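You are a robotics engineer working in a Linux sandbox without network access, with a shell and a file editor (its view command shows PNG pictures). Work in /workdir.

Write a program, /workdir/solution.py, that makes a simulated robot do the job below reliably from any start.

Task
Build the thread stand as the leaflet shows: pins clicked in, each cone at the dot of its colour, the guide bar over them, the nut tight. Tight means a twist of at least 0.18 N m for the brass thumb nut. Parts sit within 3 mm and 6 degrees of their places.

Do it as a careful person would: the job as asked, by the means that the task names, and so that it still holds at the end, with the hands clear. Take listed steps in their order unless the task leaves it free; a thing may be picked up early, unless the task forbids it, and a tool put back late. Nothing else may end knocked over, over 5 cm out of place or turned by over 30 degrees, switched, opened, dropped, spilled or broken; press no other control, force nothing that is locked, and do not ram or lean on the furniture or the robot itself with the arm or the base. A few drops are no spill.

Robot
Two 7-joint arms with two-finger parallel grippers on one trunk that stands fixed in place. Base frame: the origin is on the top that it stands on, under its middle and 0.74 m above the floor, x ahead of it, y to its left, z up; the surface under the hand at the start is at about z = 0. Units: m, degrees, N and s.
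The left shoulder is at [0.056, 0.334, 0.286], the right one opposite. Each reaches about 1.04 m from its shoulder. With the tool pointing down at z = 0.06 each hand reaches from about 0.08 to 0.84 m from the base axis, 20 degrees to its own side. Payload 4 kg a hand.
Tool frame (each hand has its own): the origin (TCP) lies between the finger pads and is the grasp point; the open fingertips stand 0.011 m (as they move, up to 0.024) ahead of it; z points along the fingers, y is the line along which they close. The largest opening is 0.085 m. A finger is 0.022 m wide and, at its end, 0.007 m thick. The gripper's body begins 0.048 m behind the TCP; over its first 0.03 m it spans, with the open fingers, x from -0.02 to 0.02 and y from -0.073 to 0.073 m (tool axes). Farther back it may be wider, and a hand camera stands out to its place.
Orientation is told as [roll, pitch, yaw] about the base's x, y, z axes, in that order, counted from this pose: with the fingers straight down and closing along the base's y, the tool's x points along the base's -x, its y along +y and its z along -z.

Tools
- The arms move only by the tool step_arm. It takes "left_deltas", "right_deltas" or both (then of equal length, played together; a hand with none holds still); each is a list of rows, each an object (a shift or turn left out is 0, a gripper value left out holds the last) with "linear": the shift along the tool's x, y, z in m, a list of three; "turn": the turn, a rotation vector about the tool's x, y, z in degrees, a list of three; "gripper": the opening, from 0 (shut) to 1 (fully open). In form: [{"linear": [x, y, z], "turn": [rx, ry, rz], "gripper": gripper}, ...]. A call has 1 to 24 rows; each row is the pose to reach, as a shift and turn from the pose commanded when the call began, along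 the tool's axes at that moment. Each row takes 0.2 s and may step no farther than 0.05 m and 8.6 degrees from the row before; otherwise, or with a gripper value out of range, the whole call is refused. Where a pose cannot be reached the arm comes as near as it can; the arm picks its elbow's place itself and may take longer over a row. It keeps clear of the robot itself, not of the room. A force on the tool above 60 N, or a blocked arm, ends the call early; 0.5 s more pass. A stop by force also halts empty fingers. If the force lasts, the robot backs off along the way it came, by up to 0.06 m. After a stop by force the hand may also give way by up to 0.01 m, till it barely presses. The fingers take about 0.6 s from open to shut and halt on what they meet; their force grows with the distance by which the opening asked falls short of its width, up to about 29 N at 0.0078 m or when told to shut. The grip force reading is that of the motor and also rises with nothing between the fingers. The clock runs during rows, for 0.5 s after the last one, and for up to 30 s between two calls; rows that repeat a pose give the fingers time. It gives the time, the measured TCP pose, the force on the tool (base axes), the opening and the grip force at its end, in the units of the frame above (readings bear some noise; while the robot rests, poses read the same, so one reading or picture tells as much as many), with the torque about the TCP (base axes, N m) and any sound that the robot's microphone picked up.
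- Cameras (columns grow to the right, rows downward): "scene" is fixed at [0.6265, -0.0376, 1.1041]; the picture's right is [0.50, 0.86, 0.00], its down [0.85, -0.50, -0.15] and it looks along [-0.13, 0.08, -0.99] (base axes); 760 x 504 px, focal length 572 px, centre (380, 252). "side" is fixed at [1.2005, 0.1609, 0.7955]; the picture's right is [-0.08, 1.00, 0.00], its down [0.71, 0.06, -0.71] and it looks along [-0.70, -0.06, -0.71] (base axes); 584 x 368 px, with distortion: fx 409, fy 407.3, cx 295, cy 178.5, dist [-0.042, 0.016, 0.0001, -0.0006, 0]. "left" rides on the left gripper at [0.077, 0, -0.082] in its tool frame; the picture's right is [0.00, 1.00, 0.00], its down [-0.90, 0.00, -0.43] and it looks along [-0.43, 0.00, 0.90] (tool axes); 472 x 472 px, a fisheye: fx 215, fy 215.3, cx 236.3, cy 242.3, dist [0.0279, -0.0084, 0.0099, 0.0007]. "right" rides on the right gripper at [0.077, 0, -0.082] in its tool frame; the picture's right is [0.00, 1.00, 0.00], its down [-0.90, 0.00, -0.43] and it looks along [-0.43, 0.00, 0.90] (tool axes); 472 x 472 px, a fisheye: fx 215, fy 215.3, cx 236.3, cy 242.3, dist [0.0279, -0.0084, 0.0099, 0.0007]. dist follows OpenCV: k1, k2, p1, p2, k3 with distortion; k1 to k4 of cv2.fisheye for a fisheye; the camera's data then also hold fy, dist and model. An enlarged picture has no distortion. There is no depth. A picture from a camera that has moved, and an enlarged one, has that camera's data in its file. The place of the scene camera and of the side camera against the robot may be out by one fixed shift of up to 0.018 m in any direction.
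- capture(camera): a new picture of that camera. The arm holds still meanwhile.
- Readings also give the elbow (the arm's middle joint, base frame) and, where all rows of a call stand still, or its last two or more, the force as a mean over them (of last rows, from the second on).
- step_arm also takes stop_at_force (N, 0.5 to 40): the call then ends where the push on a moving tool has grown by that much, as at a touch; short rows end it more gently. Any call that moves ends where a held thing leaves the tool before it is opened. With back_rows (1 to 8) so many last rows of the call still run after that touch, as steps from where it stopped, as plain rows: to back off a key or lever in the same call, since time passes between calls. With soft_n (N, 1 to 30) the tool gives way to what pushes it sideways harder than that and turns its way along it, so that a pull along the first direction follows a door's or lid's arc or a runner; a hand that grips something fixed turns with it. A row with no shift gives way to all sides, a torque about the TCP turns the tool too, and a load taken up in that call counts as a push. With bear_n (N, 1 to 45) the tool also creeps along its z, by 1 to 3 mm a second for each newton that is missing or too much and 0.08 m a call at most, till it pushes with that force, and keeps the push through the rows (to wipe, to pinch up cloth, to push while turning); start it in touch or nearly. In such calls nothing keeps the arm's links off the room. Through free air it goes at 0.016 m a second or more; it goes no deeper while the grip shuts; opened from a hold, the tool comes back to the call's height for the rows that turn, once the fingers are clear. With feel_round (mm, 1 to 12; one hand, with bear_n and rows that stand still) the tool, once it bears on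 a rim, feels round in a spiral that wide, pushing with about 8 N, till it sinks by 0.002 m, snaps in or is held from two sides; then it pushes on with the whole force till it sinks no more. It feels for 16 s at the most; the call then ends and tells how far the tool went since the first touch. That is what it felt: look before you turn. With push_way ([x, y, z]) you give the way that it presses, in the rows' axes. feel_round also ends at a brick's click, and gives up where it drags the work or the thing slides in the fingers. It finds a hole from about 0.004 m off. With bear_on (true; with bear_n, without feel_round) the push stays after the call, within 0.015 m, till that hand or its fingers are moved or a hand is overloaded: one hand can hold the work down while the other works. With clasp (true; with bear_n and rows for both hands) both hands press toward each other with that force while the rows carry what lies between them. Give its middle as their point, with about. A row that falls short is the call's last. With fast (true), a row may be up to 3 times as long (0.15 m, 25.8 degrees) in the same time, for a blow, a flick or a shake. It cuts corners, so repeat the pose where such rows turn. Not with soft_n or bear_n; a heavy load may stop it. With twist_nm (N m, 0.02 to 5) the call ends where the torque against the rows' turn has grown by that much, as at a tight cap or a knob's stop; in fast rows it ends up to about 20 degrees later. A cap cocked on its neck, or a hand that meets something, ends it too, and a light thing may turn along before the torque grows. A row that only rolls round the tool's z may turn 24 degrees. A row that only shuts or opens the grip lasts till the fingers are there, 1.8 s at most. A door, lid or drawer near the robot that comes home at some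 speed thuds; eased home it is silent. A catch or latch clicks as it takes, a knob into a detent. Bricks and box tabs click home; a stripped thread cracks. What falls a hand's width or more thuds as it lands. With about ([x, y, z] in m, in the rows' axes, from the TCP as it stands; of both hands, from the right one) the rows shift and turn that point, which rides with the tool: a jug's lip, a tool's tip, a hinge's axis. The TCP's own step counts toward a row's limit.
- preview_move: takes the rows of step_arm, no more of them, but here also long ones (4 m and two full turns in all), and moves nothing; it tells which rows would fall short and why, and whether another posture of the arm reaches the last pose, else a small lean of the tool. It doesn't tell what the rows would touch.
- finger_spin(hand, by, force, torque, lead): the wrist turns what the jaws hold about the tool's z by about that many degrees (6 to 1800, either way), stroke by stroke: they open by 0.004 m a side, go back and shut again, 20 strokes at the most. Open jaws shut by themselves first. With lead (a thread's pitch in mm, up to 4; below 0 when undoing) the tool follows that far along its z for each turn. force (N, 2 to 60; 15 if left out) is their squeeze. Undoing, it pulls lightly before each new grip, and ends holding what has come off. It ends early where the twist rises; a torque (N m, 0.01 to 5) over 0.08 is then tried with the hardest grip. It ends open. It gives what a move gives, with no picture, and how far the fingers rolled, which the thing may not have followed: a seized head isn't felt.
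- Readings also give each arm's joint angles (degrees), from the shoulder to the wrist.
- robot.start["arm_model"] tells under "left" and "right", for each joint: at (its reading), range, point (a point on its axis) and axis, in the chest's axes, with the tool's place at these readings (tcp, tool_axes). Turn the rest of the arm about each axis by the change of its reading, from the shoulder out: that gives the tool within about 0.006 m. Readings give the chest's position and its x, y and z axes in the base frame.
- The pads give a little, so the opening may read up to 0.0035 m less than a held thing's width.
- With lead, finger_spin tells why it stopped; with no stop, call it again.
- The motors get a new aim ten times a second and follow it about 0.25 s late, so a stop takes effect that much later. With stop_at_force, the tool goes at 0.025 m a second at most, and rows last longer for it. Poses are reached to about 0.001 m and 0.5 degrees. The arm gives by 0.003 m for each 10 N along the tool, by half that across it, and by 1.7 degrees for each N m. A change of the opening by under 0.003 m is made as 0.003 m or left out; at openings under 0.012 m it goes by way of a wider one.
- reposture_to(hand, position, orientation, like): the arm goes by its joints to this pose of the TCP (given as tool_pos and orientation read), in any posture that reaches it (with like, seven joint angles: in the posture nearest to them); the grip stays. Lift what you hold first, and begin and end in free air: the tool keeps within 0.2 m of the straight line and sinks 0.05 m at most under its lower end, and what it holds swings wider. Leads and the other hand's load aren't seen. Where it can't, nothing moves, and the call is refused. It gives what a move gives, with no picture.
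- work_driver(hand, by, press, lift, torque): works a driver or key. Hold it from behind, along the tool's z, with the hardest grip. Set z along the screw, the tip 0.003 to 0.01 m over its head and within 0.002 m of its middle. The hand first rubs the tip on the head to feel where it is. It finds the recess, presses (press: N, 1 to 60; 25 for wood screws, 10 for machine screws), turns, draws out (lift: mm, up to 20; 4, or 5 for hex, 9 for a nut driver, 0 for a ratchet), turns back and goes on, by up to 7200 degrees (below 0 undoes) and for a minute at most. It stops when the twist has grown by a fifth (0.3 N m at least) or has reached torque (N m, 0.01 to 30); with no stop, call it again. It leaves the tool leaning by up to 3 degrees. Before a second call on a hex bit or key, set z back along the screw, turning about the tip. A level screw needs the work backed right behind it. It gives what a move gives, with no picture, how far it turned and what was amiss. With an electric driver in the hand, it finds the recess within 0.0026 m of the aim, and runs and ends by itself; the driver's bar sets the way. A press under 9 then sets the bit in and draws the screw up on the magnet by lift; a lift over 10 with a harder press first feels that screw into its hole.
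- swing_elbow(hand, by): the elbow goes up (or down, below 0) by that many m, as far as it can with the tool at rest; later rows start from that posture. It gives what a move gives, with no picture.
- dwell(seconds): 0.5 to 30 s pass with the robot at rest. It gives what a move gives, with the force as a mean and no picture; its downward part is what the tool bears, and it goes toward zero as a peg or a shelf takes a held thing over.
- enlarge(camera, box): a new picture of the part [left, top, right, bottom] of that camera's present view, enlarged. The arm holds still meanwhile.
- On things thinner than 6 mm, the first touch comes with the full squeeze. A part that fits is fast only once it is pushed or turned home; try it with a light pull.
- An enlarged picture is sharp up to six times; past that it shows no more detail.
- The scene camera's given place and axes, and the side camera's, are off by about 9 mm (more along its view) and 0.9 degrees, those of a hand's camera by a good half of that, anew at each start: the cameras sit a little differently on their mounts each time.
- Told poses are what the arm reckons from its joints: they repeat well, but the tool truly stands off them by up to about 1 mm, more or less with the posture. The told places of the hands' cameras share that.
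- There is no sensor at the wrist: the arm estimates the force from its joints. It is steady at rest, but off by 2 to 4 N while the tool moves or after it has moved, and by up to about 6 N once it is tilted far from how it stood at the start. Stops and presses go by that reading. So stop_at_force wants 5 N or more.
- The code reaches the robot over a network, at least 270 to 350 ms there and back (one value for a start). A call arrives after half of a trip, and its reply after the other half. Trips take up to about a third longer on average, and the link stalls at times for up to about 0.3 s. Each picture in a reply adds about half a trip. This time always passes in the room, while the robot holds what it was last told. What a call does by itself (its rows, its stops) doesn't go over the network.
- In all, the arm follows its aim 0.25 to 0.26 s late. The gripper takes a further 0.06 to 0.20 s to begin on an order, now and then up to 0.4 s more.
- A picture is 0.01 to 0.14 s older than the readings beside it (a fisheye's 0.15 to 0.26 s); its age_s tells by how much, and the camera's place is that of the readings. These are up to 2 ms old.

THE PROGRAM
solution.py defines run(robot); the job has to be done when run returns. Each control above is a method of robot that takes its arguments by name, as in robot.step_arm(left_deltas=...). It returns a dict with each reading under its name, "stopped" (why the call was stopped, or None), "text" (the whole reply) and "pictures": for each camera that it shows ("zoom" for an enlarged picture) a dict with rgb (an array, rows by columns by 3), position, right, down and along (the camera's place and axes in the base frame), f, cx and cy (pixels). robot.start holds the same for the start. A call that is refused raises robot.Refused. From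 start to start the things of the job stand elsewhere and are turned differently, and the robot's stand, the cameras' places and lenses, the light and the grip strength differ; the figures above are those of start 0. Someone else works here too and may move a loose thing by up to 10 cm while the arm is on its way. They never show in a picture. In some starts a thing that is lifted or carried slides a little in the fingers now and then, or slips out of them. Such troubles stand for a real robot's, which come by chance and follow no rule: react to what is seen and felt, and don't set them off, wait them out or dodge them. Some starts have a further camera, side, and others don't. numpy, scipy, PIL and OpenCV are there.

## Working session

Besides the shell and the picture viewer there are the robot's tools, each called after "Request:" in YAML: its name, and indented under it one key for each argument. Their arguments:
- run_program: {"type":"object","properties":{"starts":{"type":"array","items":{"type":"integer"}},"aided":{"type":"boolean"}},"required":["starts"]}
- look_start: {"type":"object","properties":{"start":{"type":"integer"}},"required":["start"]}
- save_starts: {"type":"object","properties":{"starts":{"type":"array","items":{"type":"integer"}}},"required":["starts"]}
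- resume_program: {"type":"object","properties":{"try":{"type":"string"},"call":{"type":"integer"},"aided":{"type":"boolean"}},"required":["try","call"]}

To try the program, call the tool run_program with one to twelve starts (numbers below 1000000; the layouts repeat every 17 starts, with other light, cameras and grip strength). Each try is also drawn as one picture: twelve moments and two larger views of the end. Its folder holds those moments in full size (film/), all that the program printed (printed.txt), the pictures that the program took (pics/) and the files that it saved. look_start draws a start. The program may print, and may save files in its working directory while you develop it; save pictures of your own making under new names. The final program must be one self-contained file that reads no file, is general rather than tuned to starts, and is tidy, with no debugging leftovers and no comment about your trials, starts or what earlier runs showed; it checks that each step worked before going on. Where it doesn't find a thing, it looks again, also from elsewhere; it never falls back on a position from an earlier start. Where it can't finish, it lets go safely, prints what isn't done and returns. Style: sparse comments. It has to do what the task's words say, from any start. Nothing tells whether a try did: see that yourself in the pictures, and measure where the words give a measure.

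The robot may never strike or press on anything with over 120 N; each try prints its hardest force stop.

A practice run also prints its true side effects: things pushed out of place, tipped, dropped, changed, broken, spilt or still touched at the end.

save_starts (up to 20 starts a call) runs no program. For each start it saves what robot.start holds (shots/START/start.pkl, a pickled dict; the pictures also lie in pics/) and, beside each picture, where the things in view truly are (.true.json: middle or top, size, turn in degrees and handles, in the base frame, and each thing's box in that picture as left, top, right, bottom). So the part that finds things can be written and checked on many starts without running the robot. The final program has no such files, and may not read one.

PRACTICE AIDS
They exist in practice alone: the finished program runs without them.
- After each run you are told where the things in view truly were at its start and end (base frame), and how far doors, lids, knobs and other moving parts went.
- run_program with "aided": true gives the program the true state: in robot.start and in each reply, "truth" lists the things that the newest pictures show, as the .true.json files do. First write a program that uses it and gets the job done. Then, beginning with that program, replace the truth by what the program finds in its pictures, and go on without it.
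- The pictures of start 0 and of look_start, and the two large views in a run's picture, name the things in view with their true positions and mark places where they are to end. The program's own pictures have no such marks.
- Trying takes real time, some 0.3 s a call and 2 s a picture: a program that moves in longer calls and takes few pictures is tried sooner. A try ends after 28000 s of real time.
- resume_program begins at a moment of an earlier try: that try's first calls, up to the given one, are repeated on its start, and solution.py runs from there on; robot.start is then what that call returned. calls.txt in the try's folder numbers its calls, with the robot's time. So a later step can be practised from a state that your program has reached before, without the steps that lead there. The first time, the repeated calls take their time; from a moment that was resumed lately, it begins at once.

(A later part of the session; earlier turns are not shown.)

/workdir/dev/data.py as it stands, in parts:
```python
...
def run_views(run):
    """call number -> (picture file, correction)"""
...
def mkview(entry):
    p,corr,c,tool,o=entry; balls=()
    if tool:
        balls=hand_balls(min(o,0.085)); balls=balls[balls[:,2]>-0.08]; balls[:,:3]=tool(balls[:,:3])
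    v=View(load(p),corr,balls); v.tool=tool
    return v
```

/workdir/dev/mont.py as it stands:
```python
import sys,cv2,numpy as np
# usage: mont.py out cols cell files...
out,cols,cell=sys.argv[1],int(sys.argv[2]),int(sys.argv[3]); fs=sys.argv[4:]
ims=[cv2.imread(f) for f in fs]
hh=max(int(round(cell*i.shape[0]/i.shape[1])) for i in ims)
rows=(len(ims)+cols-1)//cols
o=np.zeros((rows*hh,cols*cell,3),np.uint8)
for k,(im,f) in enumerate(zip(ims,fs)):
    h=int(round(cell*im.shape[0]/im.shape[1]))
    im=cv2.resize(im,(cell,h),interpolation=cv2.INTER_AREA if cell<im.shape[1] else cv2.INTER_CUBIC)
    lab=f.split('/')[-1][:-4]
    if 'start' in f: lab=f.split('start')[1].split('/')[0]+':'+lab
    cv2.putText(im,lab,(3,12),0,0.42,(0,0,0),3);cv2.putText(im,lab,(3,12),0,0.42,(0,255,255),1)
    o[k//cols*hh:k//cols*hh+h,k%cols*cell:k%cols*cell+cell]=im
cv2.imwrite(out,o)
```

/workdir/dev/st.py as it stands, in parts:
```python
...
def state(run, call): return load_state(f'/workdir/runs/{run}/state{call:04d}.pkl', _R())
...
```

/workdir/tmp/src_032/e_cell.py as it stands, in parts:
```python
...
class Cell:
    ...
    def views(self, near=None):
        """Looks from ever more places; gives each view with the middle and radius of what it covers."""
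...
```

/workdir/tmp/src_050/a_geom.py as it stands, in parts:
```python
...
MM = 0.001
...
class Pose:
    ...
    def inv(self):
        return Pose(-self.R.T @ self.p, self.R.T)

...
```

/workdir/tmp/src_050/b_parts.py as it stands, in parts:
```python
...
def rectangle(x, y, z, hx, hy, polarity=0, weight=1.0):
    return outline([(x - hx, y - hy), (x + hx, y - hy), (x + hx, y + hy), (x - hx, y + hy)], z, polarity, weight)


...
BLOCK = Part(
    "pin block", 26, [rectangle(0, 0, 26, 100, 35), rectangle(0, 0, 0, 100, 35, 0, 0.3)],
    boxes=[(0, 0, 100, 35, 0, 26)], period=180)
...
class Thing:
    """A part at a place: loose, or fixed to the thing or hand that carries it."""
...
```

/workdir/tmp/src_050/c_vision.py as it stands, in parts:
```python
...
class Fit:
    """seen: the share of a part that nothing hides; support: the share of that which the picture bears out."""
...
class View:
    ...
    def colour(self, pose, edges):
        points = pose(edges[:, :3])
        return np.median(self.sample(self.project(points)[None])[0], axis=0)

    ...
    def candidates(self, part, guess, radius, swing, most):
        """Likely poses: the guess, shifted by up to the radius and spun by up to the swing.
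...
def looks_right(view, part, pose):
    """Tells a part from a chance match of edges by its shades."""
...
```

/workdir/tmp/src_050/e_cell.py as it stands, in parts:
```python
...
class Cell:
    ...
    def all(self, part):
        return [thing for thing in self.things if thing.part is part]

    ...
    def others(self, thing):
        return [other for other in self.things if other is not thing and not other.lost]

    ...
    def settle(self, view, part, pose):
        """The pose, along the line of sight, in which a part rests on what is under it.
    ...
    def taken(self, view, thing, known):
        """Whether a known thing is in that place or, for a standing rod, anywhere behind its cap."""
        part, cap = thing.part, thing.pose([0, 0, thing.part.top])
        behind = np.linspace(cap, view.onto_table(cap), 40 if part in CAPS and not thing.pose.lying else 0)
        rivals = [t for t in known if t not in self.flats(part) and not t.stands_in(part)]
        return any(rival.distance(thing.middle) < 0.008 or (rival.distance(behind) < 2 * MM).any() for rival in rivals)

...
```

```bash
cd /workdir && ls runs/051_start113 | grep -E "^v0(30|31|39|85|94)|^v111" ; python3 dev/mont.py tmp/m.jpg 3 640 runs/051_start113/v030_refind* runs/051_start113/v085_refind* runs/051_start113/v111_refind* runs/051_start113/v031_sight* runs/051_start113/v039_gauge_bes* runs/051_start113/v094_gauge_bes*; sed -n 204,250p src/c_vision.py; grep -n "^BLOCK" -B3 -A10 src/b_parts.py; grep -n "^PIN" -A6 src/b_parts.py; grep -n "def leanings" -A10 src/*.py
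```

```text
v030_refind_pin .jpg
v031_sight_bes_pin.jpg
v039_gauge_bes_pin.jpg
v039_gauge_fit_pin.jpg
v085_refind_pin .jpg
v094_gauge_bes_pin.jpg
v094_gauge_fit_pin.jpg
v111_refind_pin .jpg
        return max((self.fit(part, pose, slack, 1.5 * MM, others) for pose in starts), key=lambda f: f.support)

    def candidates(self, part, guess, radius, swing, most):
        """Likely poses: the guess, shifted by up to the radius and spun by up to the swing.
        A standing part is matched by the edges of its top, a lying one by its patch of colour."""
        lying, centre = guess.lying, guess(part.middle)
        z = centre[2] if lying else guess.p[2] + part.top
        extent = np.linalg.norm((guess(part.balls[:, :3]) - centre)[:, :2], axis=1).max()
        step, swing = min(6, 0.16 / extent), min(swing, 180 if lying else part.period / 2)
        fine = max(0.8 * self.pixel([*centre[:2], z]), 0.4 * MM)
        shrink = max(1, round(min(extent / 40, 1.8 * MM) / fine))
        cell = fine * shrink
        size = cv2.getOptimalDFTSize(int(2 * (radius + extent) / cell) + 24)
        axis = (np.arange(size * shrink) - (size // 2 + 0.5) * shrink + 0.5) * fine
        grid = np.stack(np.broadcast_arrays(centre[0] + axis[None], centre[1] + axis[:, None], z), -1)
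        uv = (self.project(grid) - 0.5).astype(np.float32)
        flat = cv2.remap(self.rgb, uv[..., 0], uv[..., 1], cv2.INTER_LINEAR, borderMode=cv2.BORDER_REPLICATE)
        shrunk = partial(cv2.resize, dsize=(size, size), interpolation=cv2.INTER_AREA)
        if lying:
            field = patch_field(part, shrunk(flat), cell) * self.unblocked(grid[::shrink, ::shrink])[..., None]
            points, values = patch_stencil(part)
        else:
            field = shrunk(edge_field(flat) * self.shows(grid, 1)[..., None])
            field = cv2.GaussianBlur(field, (0, 0), 1.1) - cv2.GaussianBlur(field, (0, 0), 6)
            edges = part.edges[abs(part.edges[:, 2] - part.top) < MM]
            points = edges[:, :3]
        spectrum = cv2.dft(field, flags=cv2.DFT_COMPLEX_OUTPUT)
        best, best_spin = np.zeros((size, size), np.float32), np.zeros((size, size))
        for spin in np.linspace(-swing, swing, 1 + 2 * math.ceil(swing / step)):
            pose = guess.spun(spin, centre)
            if not lying:
                tx, ty, _ = pose.R @ edges[:, 3:6].T
                values = np.c_[ty * ty - tx * tx, -2 * tx * ty] / len(edges)
            x, y, _ = np.round((pose(points) - centre) / cell).astype(int).T
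            stencil = np.zeros((size, size, 2), np.float32)
            np.add.at(stencil, (y % size, x % size), values)
            product = cv2.mulSpectrums(spectrum, cv2.dft(stencil, flags=cv2.DFT_COMPLEX_OUTPUT), 0, conjB=True)
            score = cv2.idft(product, flags=cv2.DFT_SCALE)[..., 0]
            best_spin[score > best] = spin
            best = np.maximum(best, score)
        axis = (np.arange(size) - size // 2) * cell
        best *= np.hypot(axis[None], axis[:, None]) <= radius
        peaks = best == ndimage.maximum_filter(best, int((40 if lying else 6) * MM / cell) | 1)
        ranked = sorted(zip(*np.nonzero(peaks & (best > max(0.025, 0.45 * best.max())))), key=lambda ij: -best[ij])
        return [Fit(guess.spun(best_spin[i, j], centre).moved([axis[j], axis[i], 0]), best[i, j], 1.0)
                for i, j in ranked[:most]]

93-    + [rectangle(0, 65, 48, 7.2, 7.2, 1), rectangle(0, 19.3, 20, 118, 67, 0, 0.15),
94-       rectangle(0, 19.3, 0, 118, 67, 0, 0.05)],
95-    boxes=[(0, 19.3, 118, 67, 0, 20), (0, 65, 13.7, 13.7, 20, 48)], period=360)
96:BLOCK = Part(
97-    "pin block", 26, [rectangle(0, 0, 26, 100, 35), rectangle(0, 0, 0, 100, 35, 0, 0.3)],
98-    boxes=[(0, 0, 100, 35, 0, 26)], period=180)
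99-BORES = {BASE: [(hole, 14 * MM) for hole in HOLES] + [(SOCKET, 28 * MM)],
100-         BLOCK: [([x, y, BLOCK.top], BLOCK.top - z) for x, y, z in (*PIN_SEATS, MAST_SEAT)]}
101-PIN = Part(
102-    "pin", 90, [circle(0, 0, 90, 4), circle(0, 0, 89, 5), circle(0, 0, 1, 5)],
103-    rounds=[(0, 89, 5, 5), (89, 90, 5, 4)], flanks=[(2, 86, 5, 5)], tilts=(0, 90))
104-HOLDER = Part(
105-    "cone holder", 50,
106-    [circle(0, 0, 50, 5.3, 1), circle(0, 0, 50, 12, 0, 0.3), circle(0, 0, 4.3, 19.6, 0, 0.3),
85:PIN_SEATS = [np.array([x, 0.0, 6.0]) * MM for x in (-75, -28, 19)]
86-MAST_SEAT = np.array([72.0, 0.0, 4.0]) * MM
87-SHOULDER = 225 * MM
88-REST_TOP = 14 * MM
89-
90-BASE = Part(
91-    "base", 20,
--
101:PIN = Part(
102-    "pin", 90, [circle(0, 0, 90, 4), circle(0, 0, 89, 5), circle(0, 0, 1, 5)],
103-    rounds=[(0, 89, 5, 5), (89, 90, 5, 4)], flanks=[(2, 86, 5, 5)], tilts=(0, 90))
104-HOLDER = Part(
105-    "cone holder", 50,
106-    [circle(0, 0, 50, 5.3, 1), circle(0, 0, 50, 12, 0, 0.3), circle(0, 0, 4.3, 19.6, 0, 0.3),
107-     circle(0, 0, 4.3, 26, 0, 0.6), circle(0, 0, -0.4, 26, 0, 0.6)],
src/b_parts.py:183:def leanings(part, pose, most=4.5):
src/b_parts.py-184-    """The poses that a rod can take in a loose hole."""
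src/b_parts.py-185-    return scatter(pose, [0, 0, 0, most, most, 0], [math.degrees(0.7 * MM / part.top)] * 6)
src/b_parts.py-186-
src/b_parts.py-187-
src/b_parts.py-188-def fingertip(opening):
src/b_parts.py-189-    """How far the fingertips stand ahead of the TCP."""
src/b_parts.py-190-    return 0.011 + math.sqrt(0.05715 ** 2 - (opening / 2 - 0.0057) ** 2) - 0.0437
src/b_parts.py-191-
src/b_parts.py-192-
src/b_parts.py-193-def hand_balls(opening):
```

View /workdir/tmp/m.jpg

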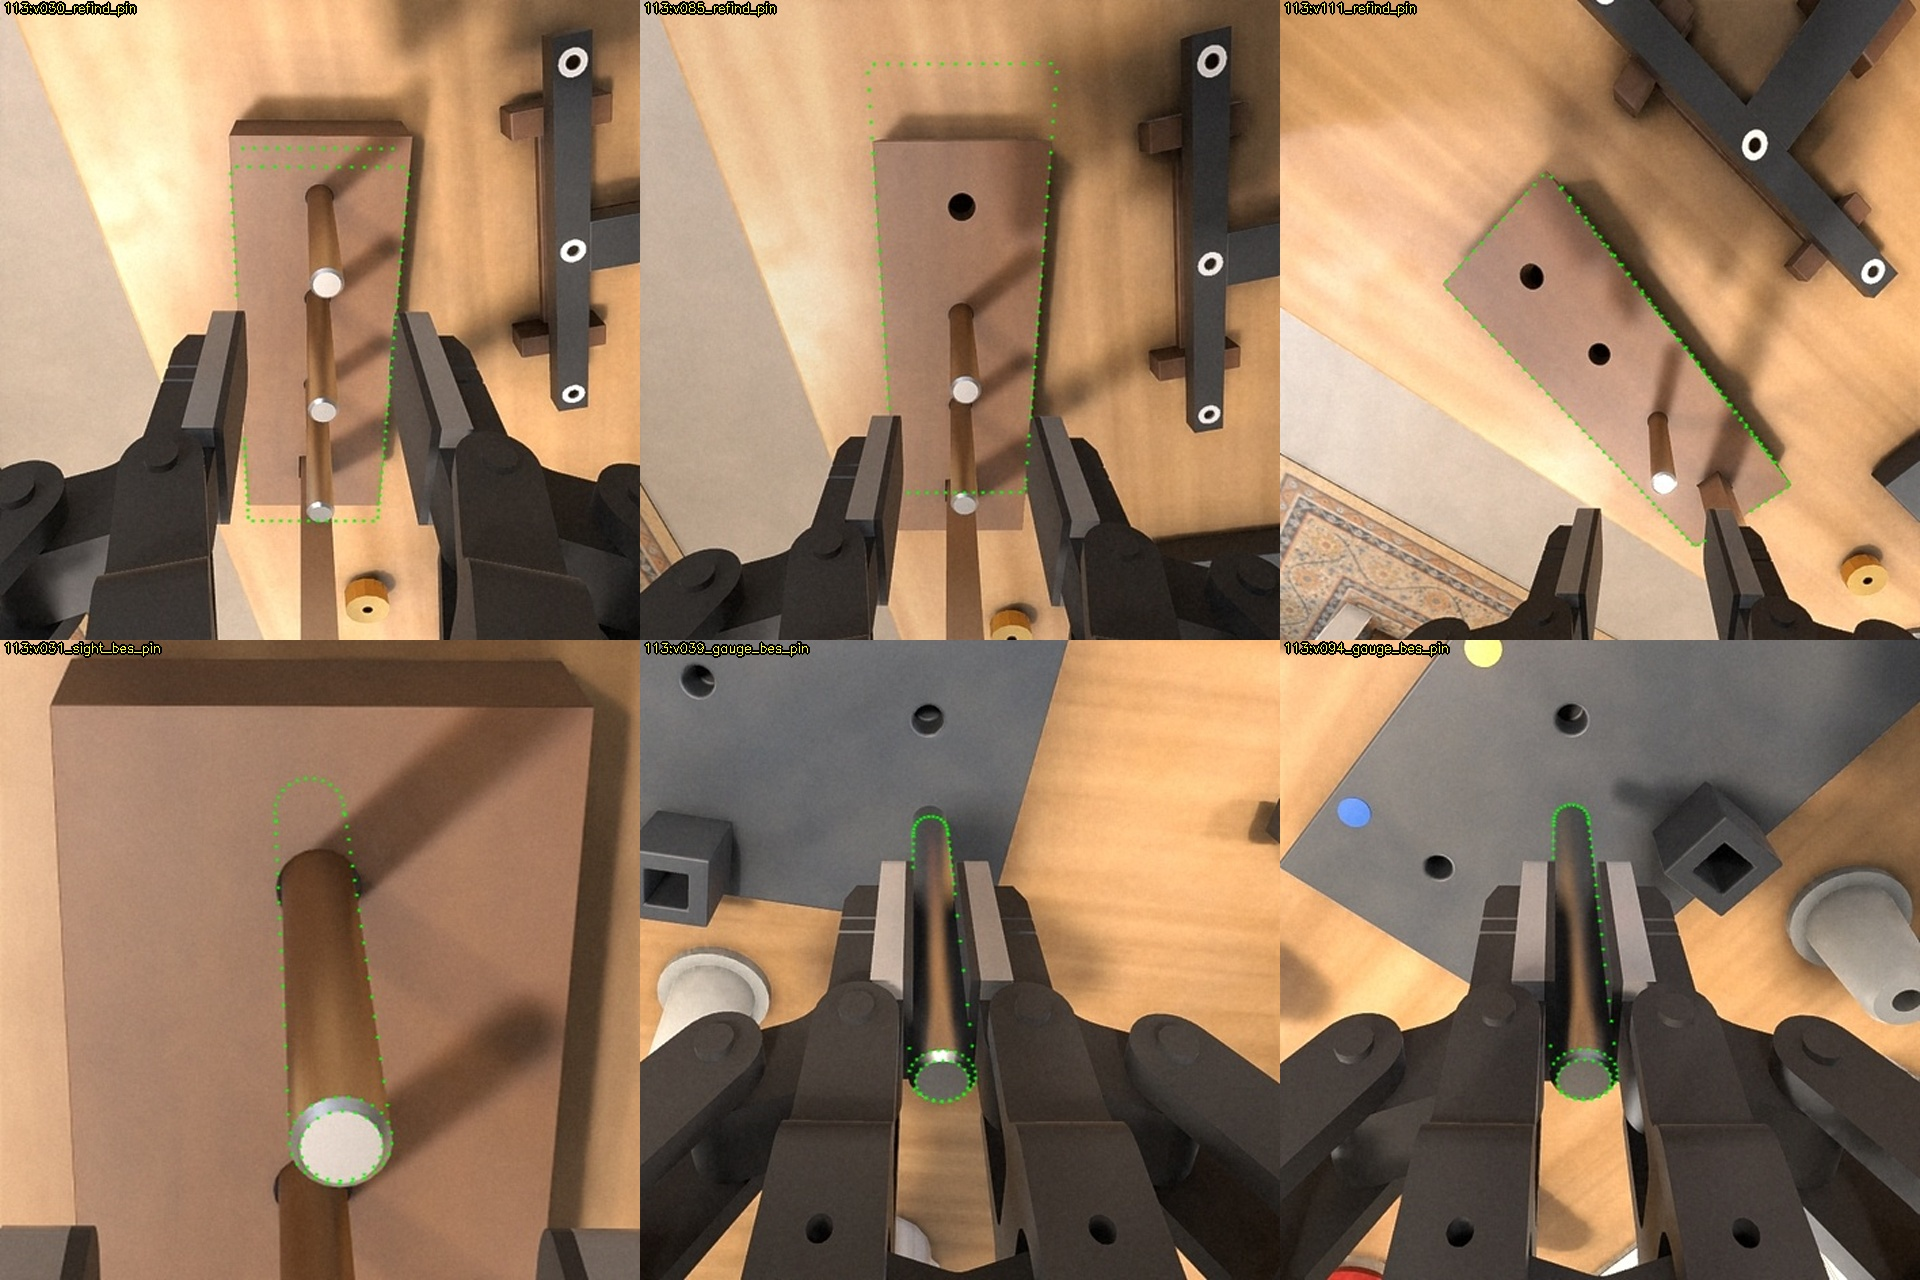

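```bash
cd /workdir && ls runs/051_start113/pics | grep zoom.png | head -22 | tr '\n' ' '; grep -n "def looks_right" -A32 src/c_vision.py; grep -n "def run_views" -A25 dev/data.py; grep -n "def find_edges" -A32 src/c_vision.py
```

```text
006_zoom.png 007_zoom.png 009_zoom.png 013_zoom.png 016_zoom.png 018_zoom.png 023_zoom.png 028_zoom.png 031_zoom.png 033_zoom.png 036_zoom.png 041_zoom.png 042_zoom.png 046_zoom.png 052_zoom.png 053_zoom.png 065_zoom.png 095_zoom.png 102_zoom.png 106_zoom.png 107_zoom.png 110_zoom.png 297:def looks_right(view, part, pose):
298-    """Tells a part from a chance match of edges by its shades."""
299-    def shade(shape, *sizes):
300-        return view.colour(pose, shape(*sizes))
301-
302-    if pose.upended:
303-        return looks_right(view, part, pose * OVER)
304-    if pose.lying:
305-        return True
306-    if part in CAPS:
307-        face = shade(circle, 0, 0, part.top / MM, 1 if part is PIN else 6)
308-        light, grey = (45, 0.68) if view.pixel(pose([0, 0, part.top])) < 0.5 * MM else (100, 0.78)
309-        return face.min() > max(light, grey * face.max())
310-    if part is BASE:
311-        return len(set(dot_colours(view, pose)) - {"black"}) >= 2
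312-    if part is BLOCK:
313-        r, g, b = shade(rectangle, 0, 0, 26, 90, 25) / (shade(rectangle, 0, 0, 0, 125, 60) + 1)
314-        return r > 0.8 * b and 0.2 < g < 0.85
315-    if part is BAR:
316-        stem, eyelets = shade(rectangle, 0, -30, 10, 6, 15), [shade(circle, x, -65, 10, 3.8) for x in (-78, 0, 78)]
317-        crossbar = shade(rectangle, 0, -65, 10, 65, 3)
318-        alike = np.ptp(stem / (crossbar + 1)) < 0.3 * stem.sum() / crossbar.sum()
319-        return alike and min(map(sum, eyelets)) > 1.2 * stem.sum()
320-    if part is NUT:
321-        face = shade(circle, 0, 0, 15, 9)
322-        return shade(circle, 0, 0, 15, 1.2).sum() < 0.7 * face.sum() and face[0] >= face[2]
323-    if part is HOLDER:
324-        return shade(circle, 0, 0, 50, 2.5).sum() < 0.7 * shade(circle, 0, 0, 50, 8.5).sum()
325-    return True
4:def run_views(run):
5-    """call number -> (picture file, correction)"""
6-    log=open(f'/workdir/runs/{run}/log.txt').read()
7-    cal=[(int(m[1]),np.r_[np.array(m[2].split(),float)*MM,np.radians(np.array(m[3].split(),float))]) for m in re.finditer(r'(\d+) \d+s +calibrated \[(.*?)\] \[(.*?)\]',log)]
8-    nums=[int(re.findall(r'\d+',l)[0]) for l in open(f'/workdir/runs/{run}/calls.txt') if 'enlarge' in l]
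9-    pics=sorted(glob.glob(f'/workdir/runs/{run}/pics/*_zoom.png'))
10-    moves=[(int(m[1]),m[2],Pose(eval(m[3]),Rotation.from_euler('xyz',eval(m[4]),degrees=True).as_matrix()@TOOL_DOWN),float(m[5])) for m in re.finditer(r'  c (\d+) \S+ (.) .*?(\[[-\d., e]+\]) (\[[-\d., e]+\]) F .*? o (\S+)',log)]
11-    out={}
12-    for n,p in zip(nums,pics):
13-        if json.load(open(p[:-4]+'.json'))['position'][2]>0.9: out[n]=(p,np.zeros(6),'scene',None,0); continue
14-        _,h,tool,o=[m for m in moves if m[0]<n][-1]
15-        out[n]=(p,cal[min(len(cal)-1,h=='r')][1],h,tool,o)
16-    return log,out
17-def truth(start):
18-    return json.load(open(f'/workdir/shots/{start}/pics/000_scene.true.json'))['things']
19-def mkview(entry):
20-    p,corr,c,tool,o=entry; balls=()
21-    if tool:
22-        balls=hand_balls(min(o,0.085)); balls=balls[balls[:,2]>-0.08]; balls[:,:3]=tool(balls[:,:3])
23-    v=View(load(p),corr,balls); v.tool=tool
24-    return v
126:    def find_edges(self, points, tangents, polarity, reach):
127-        """Looks across each edge; gives the pixels found, the normals and which were found."""
128-        uv = self.project(points)
129-        along = unit(self.project(points + tangents * 1e-4) - uv)
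130-        normal = np.c_[-along[:, 1], along[:, 0]]
131-        offsets = np.arange(-math.ceil(2 * reach) - 3, math.ceil(2 * reach) + 3.5) / 2
132-        strip = uv[:, None, None] + np.array([-1.2, 0, 1.2])[:, None, None] * along[:, None, None]
133-        colours = self.sample(strip + offsets[:, None] * normal[:, None, None])
134-        across = (colours[:, :, 4:] - colours[:, :, :-4]).mean(1) / 2
135-        sideways = np.linalg.norm(colours[:, 2, 2:-2] - colours[:, 0, 2:-2], axis=-1) / 2.4
136-        size = np.linalg.norm(across, axis=-1)
137-        strength = np.where(polarity[:, None] == 0, size, across.sum(-1) / math.sqrt(3) * polarity[:, None])
138-        offsets = offsets[2:-2]
139-        peak = (strength[:, 1:-1] >= strength[:, :-2]) & (strength[:, 1:-1] > strength[:, 2:])
140-        peak &= (strength[:, 1:-1] > 2.5) & (sideways[:, 1:-1] < 0.6 * size[:, 1:-1] + 0.7)
141-        merit = peak * np.sqrt(abs(strength[:, 1:-1])) * np.exp(-0.7 * (offsets[1:-1] / reach) ** 2)
142-        rows, best = np.arange(len(uv)), merit.argmax(1) + 1
143-        a, b, c = (strength[rows, best + k] for k in (-1, 0, 1))
144-        offset = offsets[best] + 0.25 * np.clip((c - a) / np.maximum(2 * b - a - c, 1e-6), -1, 1)
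145-        return uv + normal * offset[:, None], normal, merit.max(1) > 0
146-
147-    def fit(self, part, pose, slack, reach=4 * MM, others=()):
148-        """Fits a part's edges. slack: how far it may be off along (m) and about (degrees) its axes."""
149-        slack = np.maximum(np.r_[slack[:3], np.radians(slack[3:])], 1e-6)
150-        step, pixel = np.zeros(6), self.pixel(pose(part.middle))
151-        reach = max(reach / pixel, 2.5)
152-        for stage, span in enumerate((reach, reach * 0.6, max(reach / 3, 2), max(reach / 6, 1.5), 1.5)):
153-            now = pose.nudged(step)
154-            if stage in (0, 2):
155-                edges = part.edges_from(now.inv()(self.camera.p))
156-                total = edges[:, 7].sum()
157-                riders = [Thing(t.part, now * t.local) if t.stands_in(part) else t for t in others]
158-                edges = edges[self.free(now(edges[:, :3]), Thing(part, now), riders)]
```

```bash
cd /workdir && cat > tmp/k2.py <<'E'
exec(open('/workdir/dev/st.py').read())
R = '051_start113'; job = state(R, 26); cell = job.cell; log, views = run_views(R)
os.chdir('/workdir/tmp/wd'); DEPTH[0] = 1
block = cell.all(BLOCK)[0]; others = cell.others(block)
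for n in (30, 85):
    v = mkview(views[n])
    for f in v.candidates(BLOCK, block.pose, 0.03, 8, 8) + [Fit(block.pose)]:
        pose = cell.settle(v, BLOCK, f.pose)
        fit = v.fit(BLOCK, pose, [5 * MM, 5 * MM, MM, 0, 0, 3], 4 * MM, others)
        p = fit.pose
        print(n, round(f.support, 3), block.pose.inv()(f.pose.p) / MM, '->', block.pose.inv()(p.p) / MM, round(fit.support, 2), round(fit.seen, 2), looks_right(v, BLOCK, p), v.colour(p, rectangle(0, 0, 26, 90, 25)), v.colour(p, rectangle(0, 0, 0, 125, 60)), cell.taken(v, Thing(BLOCK, p), others))
E
python3 tmp/k2.py; grep -n "def colour" -A10 src/c_vision.py; grep -h "refind pin block" runs/0[345]*/log.txt | awk '{for(i=1;i<=NF;i++) if($i=="sup") s=$(i+1); if ($NF=="nothing") s="none"; print substr(s,1,3)}' | sort | uniq -c
```

```text
30 0.115 [3.78 2.26 0.  ] -> [4.51 1.89 0.47] 0.92 0.66 False [185.71 142.08 113.63] [207.56 156.4  116.83] False
30 0.086 [-10.42   1.99   0.  ] -> [-10.05   1.87   0.57] 0.67 0.66 False [183.6  135.05 104.19] [203.3  153.85 115.56] False
30 0.065 [22.37  2.07  0.  ] -> [21.82  1.89  0.55] 0.61 0.66 False [187.48 144.04 115.16] [215.35 167.19 116.71] False
30 0.065 [17.99  2.53  0.  ] -> [16.6   1.89  0.55] 0.63 0.66 True [187.14 143.92 114.78] [223.11 171.81 125.47] False
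30 0.064 [-19.18   2.91   0.  ] -> [-20.24   1.88   0.52] 0.56 0.66 False [185.66 140.87 103.73] [206.84 155.08 115.85] False
30 0.061 [-29.01   2.18   0.  ] -> [-30.11   1.88   0.59] 0.58 0.66 False [186.75 142.88 113.45] [203.17 152.4  112.79] False
30 0.0 [0. 0. 0.] -> [-1.63  1.88  0.6 ] 0.75 0.65 False [186.03 142.05 112.9 ] [204.59 153.76 114.68] False
85 0.118 [3.92 2.34 0.  ] -> [4.21 1.89 0.64] 0.92 0.63 False [160.61 120.15  94.31] [181.09 139.22 101.23] False
85 0.089 [-3.44  2.2   0.  ] -> [-5.2   1.85  0.72] 0.8 0.64 False [161.12 121.09  94.42] [178.58 137.08 100.36] False
85 0.07 [23.18  2.14  0.  ] -> [22.67  1.92  0.73] 0.62 0.61 False [164.2  125.52  99.38] [164.47 124.15  93.46] False
85 0.066 [-22.7   2.4   0. ] -> [-23.53   1.8    0.67] 0.61 0.63 True [163.68 124.47  95.92] [199.05 149.73 104.25] False
85 0.064 [-18.16   1.92   0.  ] -> [-18.7    1.78   0.6 ] 0.67 0.64 True [163.14 122.27  94.79] [196.91 149.65 105.79] False
85 0.0 [0. 0. 0.] -> [-0.9   1.85  0.68] 0.82 0.64 False [161.96 121.41  96.65] [184.32 138.42 100.25] False
99:    def colour(self, pose, edges):
100-        points = pose(edges[:, :3])
101-        return np.median(self.sample(self.project(points)[None])[0], axis=0)
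102-
103-    def unblocked(self, points):
104-        """Which points lie in the picture and not behind the fingers."""
105-        rays = points - self.camera.p
106-        free, lengths, rays = self.shows(points), np.linalg.norm(rays, axis=-1), unit(rays)
107-        for *centre, radius in self.balls:
108-            offset = centre - self.camera.p
109-            along = rays @ offset
      3 0.6
      4 0.7
     53 0.8
    167 0.9
      6 1.0
```

```bash
cd /workdir && awk '/== mount mast/{p=1} /== mount guide/{p=0} p' runs/051_start107/log.txt | cut -c1-200 | sed 's/ q [-0-9 ]*//' | head -60; grep -n "TROUBLE" -B12 runs/051_start113/log.txt | cut -c1-200 | sed 's/ q [-0-9 ]*//'
```

```text
245 514s == mount mast
245 514s   plan left [41.  0.  0.] hold [0. 0. 0.] [  0.   0. 208.] [ 438.97 -100.47    4.  ]
  c 246 step_arm l 24  [0.4271, -0.0817, 0.3043] [0.2, 0.1, 53.1] F [0.3, -0.8, 0.8] Tz 0.0 o 0.0355 0
  c 247 step_arm l 4  [0.4393, -0.1002, 0.2923] [0.1, 0.1, 41.4] F [-0.7, 0.4, 1.4] Tz 0.08 o 0.0355 0
  c 248 swing_elb l 0 {'by': 0.3} [0.4394, -0.1002, 0.2922] [0.0, 0.1, 41.4] F [0.5, 1.1, 2.0] Tz 0.09 o 0.0355 0['left hand out of reach, approached as far as the arm can: ro
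  c 249 step_arm l 1  [0.4393, -0.1002, 0.2921] [0.0, 0.1, 40.9] F [0.3, 1.3, 1.6] Tz 0.12 o 0.0355 0
250 525s     refind pin block [ 0.11 -0.1   0.  ] tilt 0 dz 0.3 sup 0.94 seen 0.73 
251 525s     sight best_of mast [0.17 0.3  0.01] [ 0.17 -0.03 -0.05] sup 0.88 seen 0.5
  c 252 step_arm l 1  [0.4391, -0.101, 0.2772] [-0.1, -0.3, 40.8] F [-0.2, -0.4, 2.7] Tz -0.01 o 0.0355 0
  c 253 step_arm l 14 {'stop_at_force': 10} [0.4393, -0.101, 0.2117] [-0.1, -0.3, 40.8] F [-1.3, 0.9, 1.3] Tz 0.06 o 0.0355 0
254 531s     fetch fit mast [ 0.19  0.07 -0.02] [-0.03  0.    0.04] sup 0.95 seen 0.5
  c 255 step_arm l 2  [0.439, -0.1011, 0.2122] [-0.1, -0.3, 40.8] F [-1.5, 0.9, 1.6] Tz 0.06 o 0.0139 28
  c 256 step_arm l 5  [0.4388, -0.1009, 0.2529] [-0.1, -0.3, 40.8] F [-0.9, 0.4, 0.8] Tz -0.14 o 0.0139 28
  c 257 step_arm l 24  [0.3952, 0.033, 0.2858] [-0.2, -0.3, -149.2] F [-0.5, -0.7, 0.1] Tz -0.02 o 0.0139 27
  c 258 step_arm l 10  [0.3809, 0.0789, 0.2969] [-0.2, -0.2, -90.9] F [0.0, 1.0, 1.1] Tz 0.0 o 0.0139 28
259 544s     gauge fit mast [ 0.12  0.07 -0.07] [-0.02 -0.01  0.03] sup 0.69 seen 0.52
259 544s     gauge best_of mast [  0.02 -14.95   2.72] [-4.45 -0.02 -0.07] sup 0.85 seen 0.53
259 544s   SLID 15.205
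260 544s     fit_base fit base [ 0.17 -0.19 -0.09] [ 0.   -0.   -0.04] sup 0.97 seen 0.6
  c 261 step_arm l 5  [0.3816, 0.0776, 0.2948] [-0.3, 4.6, -90.3] F [-0.8, -1.4, 0.5] Tz 0.06 o 0.0139 28
262 549s     gauge fit mast [0.31 0.13 0.01] [ 0.09 -0.16 -0.07] sup 0.67 seen 0.53
262 549s     gauge best_of mast [-0.24 15.32 -1.58] [4.49 0.11 0.14] sup 0.83 seen 0.54
262 549s   SLID 15.629
263 549s     fit_base fit base [ 0.16 -0.05 -0.09] [ 0.   -0.   -0.01] sup 0.97 seen 0.6
  c 264 step_arm l 5  [0.3814, 0.0788, 0.297] [-0.4, -0.5, -90.7] F [-0.7, -0.4, 0.8] Tz -0.06 o 0.0139 28
265 554s     gauge fit mast [-0.19 -0.03  0.01] [-0.02  0.09  0.06] sup 0.64 seen 0.52
265 554s     gauge best_of mast [  0.23 -14.09  -1.42] [-2.98 -0.11 -0.02] sup 0.74 seen 0.53
265 554s   SLID 14.25
266 554s     fit_base fit base [-0.08  0.12 -0.05] [ 0.   -0.   -0.01] sup 0.97 seen 0.61
  c 267 step_arm l 2  [0.3535, 0.0822, 0.287] [-0.3, 2.6, -90.7] F [-1.1, -0.5, 0.3] Tz 0.08 o 0.0139 28
  c 268 step_arm l 5 {'stop_at_force': 10} [0.3529, 0.0826, 0.2664] [-0.4, 2.6, -90.7] F [-0.2, 1.2, 2.3] Tz 0.1 o 0.0139 28
  c 269 step_arm l 2 {'stop_at_force': 9} [0.353, 0.0825, 0.2617] [-0.4, 2.6, -90.7] F [0.0, 0.7, 1.6] Tz 0.1 o 0.0139 28
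  c 270 step_arm l 6 {'stop_at_force': 9} [0.3535, 0.0819, 0.2564] [-0.4, 2.7, -90.7] F [-0.4, 0.6, 6.9] Tz -0.06 o 0.0139 28
  c 271 step_arm l 7 {'stop_at_force': 10} [0.3537, 0.082, 0.2562] [-0.2, 2.5, -90.7] F [0.8, 0.4, 2.6] Tz -0.12 o 0.0139 28['stopped in row 3 (left hand): FORCE']
  c 272 step_arm l 7 {'stop_at_force': 10} [0.3539, 0.0822, 0.2561] [-0.4, 2.6, -90.7] F [0.3, 0.3, 2.7] Tz 0.06 o 0.0139 28['stopped in row 3 (left hand): FORCE']
  c 273 step_arm l 3 {'bear_n': 10, 'feel_round': 3} [0.3553, 0.0799, 0.2543] [-0.5, 3.3, -91.8] F [-1.4, -0.1, 9.2] Tz 0.0 o 0.0139 27['the left tool went since the first to
  c 274 step_arm l 7 {'stop_at_force': 10} [0.3559, 0.0792, 0.254] [-0.8, 2.7, -90.8] F [-1.1, -0.1, 3.2] Tz 0.07 o 0.0139 28['stopped in row 3 (left hand): FORCE']
  c 275 step_arm l 3 {'bear_n': 10, 'feel_round': 3} [0.3582, 0.0777, 0.2528] [-0.9, 3.0, -91.6] F [-2.5, 2.6, 8.8] Tz -0.03 o 0.0139 28['the left tool went since the first t
275 603s !! TROUBLE in enter the mast jammed
275 603s -> recover mast
  c 276 step_arm l 5  [0.3572, 0.0778, 0.3302] [-0.4, 3.0, -90.6] F [-1.7, 0.7, 0.7] Tz -0.08 o 0.0139 28
  c 277 step_arm l 1  [0.358, 0.0777, 0.332] [-0.9, 2.9, -91.6] F [-1.2, -0.5, 1.0] Tz -0.07 o 0.0139 28
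  c 278 step_arm l 16  [0.3376, 0.0791, 0.2987] [-0.3, 2.8, 179.4] F [0.3, -1.2, 0.5] Tz -0.04 o 0.0139 28
279 610s     gauge fit mast [-0.04 -0.06  0.09] [-0.03 -0.09  0.  ] sup 0.43 seen 0.53
279 610s     gauge best_of mast [20.95  0.77  4.67] [ 0.18 -6.03  0.19] sup 0.8 seen 0.55
279 610s   SLID 21.607
280 610s     fit_base fit base [ 0.02  0.09 -0.5 ] [-0.  -0.   0.1] sup 1.0 seen 0.19
  c 281 step_arm l 24  [0.3642, 0.0792, 0.2949] [-0.3, -2.8, 13.3] F [0.2, 0.6, 0.4] Tz 0.01 o 0.0139 27
  c 282 step_arm l 4  [0.3665, 0.0794, 0.2945] [-0.3, -3.5, -0.8] F [-1.1, 0.5, 1.4] Tz -0.02 o 0.0139 27
283 620s     gauge fit mast [ 0.26 -0.5   0.18] [-0.13 -0.74  0.07] sup 0.82 seen 0.55
283 620s     gauge best_of mast [ 2.43 -0.08  0.25] [-0.02 -0.66  0.  ] sup 0.85 seen 0.55
284 620s     fit_base fit base [-0.16  0.11  0.35] [ 0.   -0.   -0.08] sup 0.82 seen 0.31
  c 285 step_arm l 1  [0.35, 0.0788, 0.2845] [0.0, -2.6, -0.9] F [0.4, 0.0, -0.3] Tz -0.06 o 0.0139 28
  c 286 step_arm l 5 {'stop_at_force': 10} [0.3499, 0.0792, 0.2624] [0.0, -2.5, -0.8] F [-0.3, 0.9, -0.2] Tz 0.06 o 0.0139 28
  c 287 step_arm l 2 {'stop_at_force': 9} [0.3502, 0.0797, 0.2576] [0.0, -2.5, -0.8] F [-0.7, 0.2, 0.6] Tz -0.05 o 0.0139 28
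  c 288 step_arm l 6 {'stop_at_force': 9} [0.3497, 0.0796, 0.2499] [-0.1, -2.8, -0.9] F [-1.7, -0.4, -0.1] Tz 0.15 o 0.0139 28
  c 289 step_arm l 7 {'stop_at_force': 10} [0.3509, 0.0789, 0.2252] [0.0, -2.9, -0.9] F [0.1, -0.6, 1.5] Tz 0.07 o 0.0139 28
289 631s   entered [ 1.47 -0.73 -1.32] 0.2 F [ 0.1 -0.6  1.5]
290 631s     fit_base fit base [-0.08 -0.3   0.  ] [ 0.   -0.   -0.04] sup 0.73 seen 0.19
  c 291 step_arm l 2  [0.3508, 0.079, 0.2253] [0.0, -3.0, -0.9] F [0.1, -0.4, 2.0] Tz 0.05 o 0.0365 0
369-  c 276 step_arm l 4  [0.376, 0.1248, 0.1879] [0.1, 0.1, -158.8] F [0.0, 0.6, 0.2] Tz -0.19 o 0.0679 0
370-277 555s     seen_in_seat best_of cone [ 0.11 -0.18 -1.55] [ 0.31  0.16 -0.  ] sup 0.72 seen 0.91
371-277 555s == mount blue cone
372-277 555s   plan left [40.  0.  0.] hold [40.  0.  0.] [ 0.  0. 80.] [561.69 214.7    0.  ]
373-  c 278 step_arm l 24  [0.5618, 0.2154, 0.1597] [0.2, 0.1, 40.2] F [-0.3, 0.6, -0.6] Tz 0.11 o 0.0679 0
374-  c 279 step_arm l 1  [0.5617, 0.2154, 0.1594] [0.2, 0.0, 40.3] F [-0.5, 0.7, -0.5] Tz 0.08 o 0.0679 0
375-  c 280 swing_elb l 0 {'by': 0.3} [0.5617, 0.2153, 0.1597] [0.2, 0.0, 40.3] F [-0.4, 0.5, 0.7] Tz 0.0 o 0.0679 0['left hand out of reach, approached as far as the arm can: 
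376-  c 281 step_arm l 1  [0.5621, 0.2144, 0.1593] [0.2, 0.0, 39.8] F [-0.5, 0.7, 0.9] Tz 0.0 o 0.0679 0
377-282 566s     refind cone [-3.35 -1.06  0.  ] tilt 0 dz 0.3 sup 0.97 seen 0.91 blue
378-  c 283 step_arm l 1  [0.5584, 0.2134, 0.1452] [-0.3, 0.0, 39.8] F [0.3, 0.7, -0.4] Tz 0.07 o 0.0679 0
379-  c 284 step_arm l 14 {'stop_at_force': 10} [0.5578, 0.2137, 0.0793] [-0.3, 0.0, 39.8] F [-0.1, 0.9, -1.5] Tz 0.22 o 0.0679 0
380-285 571s     fetch fit cone [0.06 0.03 0.04] [-0.01  0.03 -0.  ] sup 0.06 seen 0.87
381:285 571s !! TROUBLE in fetch the blue cone is not between the fingers
--
470-356 697s == mount nut
471-356 697s   plan left [0. 0. 0.] hold [0. 0. 0.] [ 0.  0. 26.] [395.95  11.07   0.  ]
472-  c 357 step_arm l 24  [0.3955, 0.0121, 0.1046] [0.2, 0.1, 0.0] F [1.2, -0.1, -0.9] Tz 0.12 o 0.05 0
473-  c 358 step_arm l 1  [0.3963, 0.0117, 0.1065] [0.1, 0.0, 0.1] F [1.9, 0.0, -1.0] Tz 0.05 o 0.05 0
474-  c 359 swing_elb l 0 {'by': 0.3} [0.3962, 0.0116, 0.1064] [0.1, 0.0, 0.1] F [1.7, -0.1, -1.2] Tz 0.03 o 0.05 0['left hand out of reach, approached as far as the arm can: 
475-  c 360 step_arm l 1  [0.3963, 0.0116, 0.1064] [0.1, 0.0, -0.4] F [1.4, -0.2, -0.8] Tz 0.01 o 0.05 0
476-361 708s     refind nut [0.23 1.95 0.  ] tilt 0 dz 0.3 sup 0.99 seen 0.63 
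477-  c 362 step_arm l 1  [0.3957, 0.0127, 0.0904] [0.1, 0.0, 0.0] F [0.9, 0.5, -0.7] Tz 0.15 o 0.05 0
478-  c 363 step_arm l 13 {'stop_at_force': 10} [0.3964, 0.0128, 0.0256] [0.1, 0.0, 0.1] F [1.0, 0.6, -0.1] Tz 0.13 o 0.05 0
479-364 713s     fetch fit nut [ 0.15 -0.01  0.28] [ 0.02 -0.1   0.  ] sup 0.91 seen 0.63
480-  c 365 step_arm l 2  [0.3964, 0.0126, 0.0259] [0.0, 0.0, 0.0] F [0.9, 0.4, -0.1] Tz 0.13 o 0.0276 23
481-  c 366 step_arm l 3  [0.3964, 0.0124, 0.0567] [0.0, 0.0, 0.0] F [0.9, -1.2, -1.4] Tz -0.14 o 0.0276 22
482:366 716s !! TROUBLE in bring the left arm has no clear route
```

```bash
cd /workdir && python3 dev/mont.py tmp/m.jpg 8 245 $(ls runs/050_start107/pics | grep zoom.png | sort -n | sed -n 12,59p | sed 's#^#runs/050_start107/pics/#')
```

```text
(no output)
```

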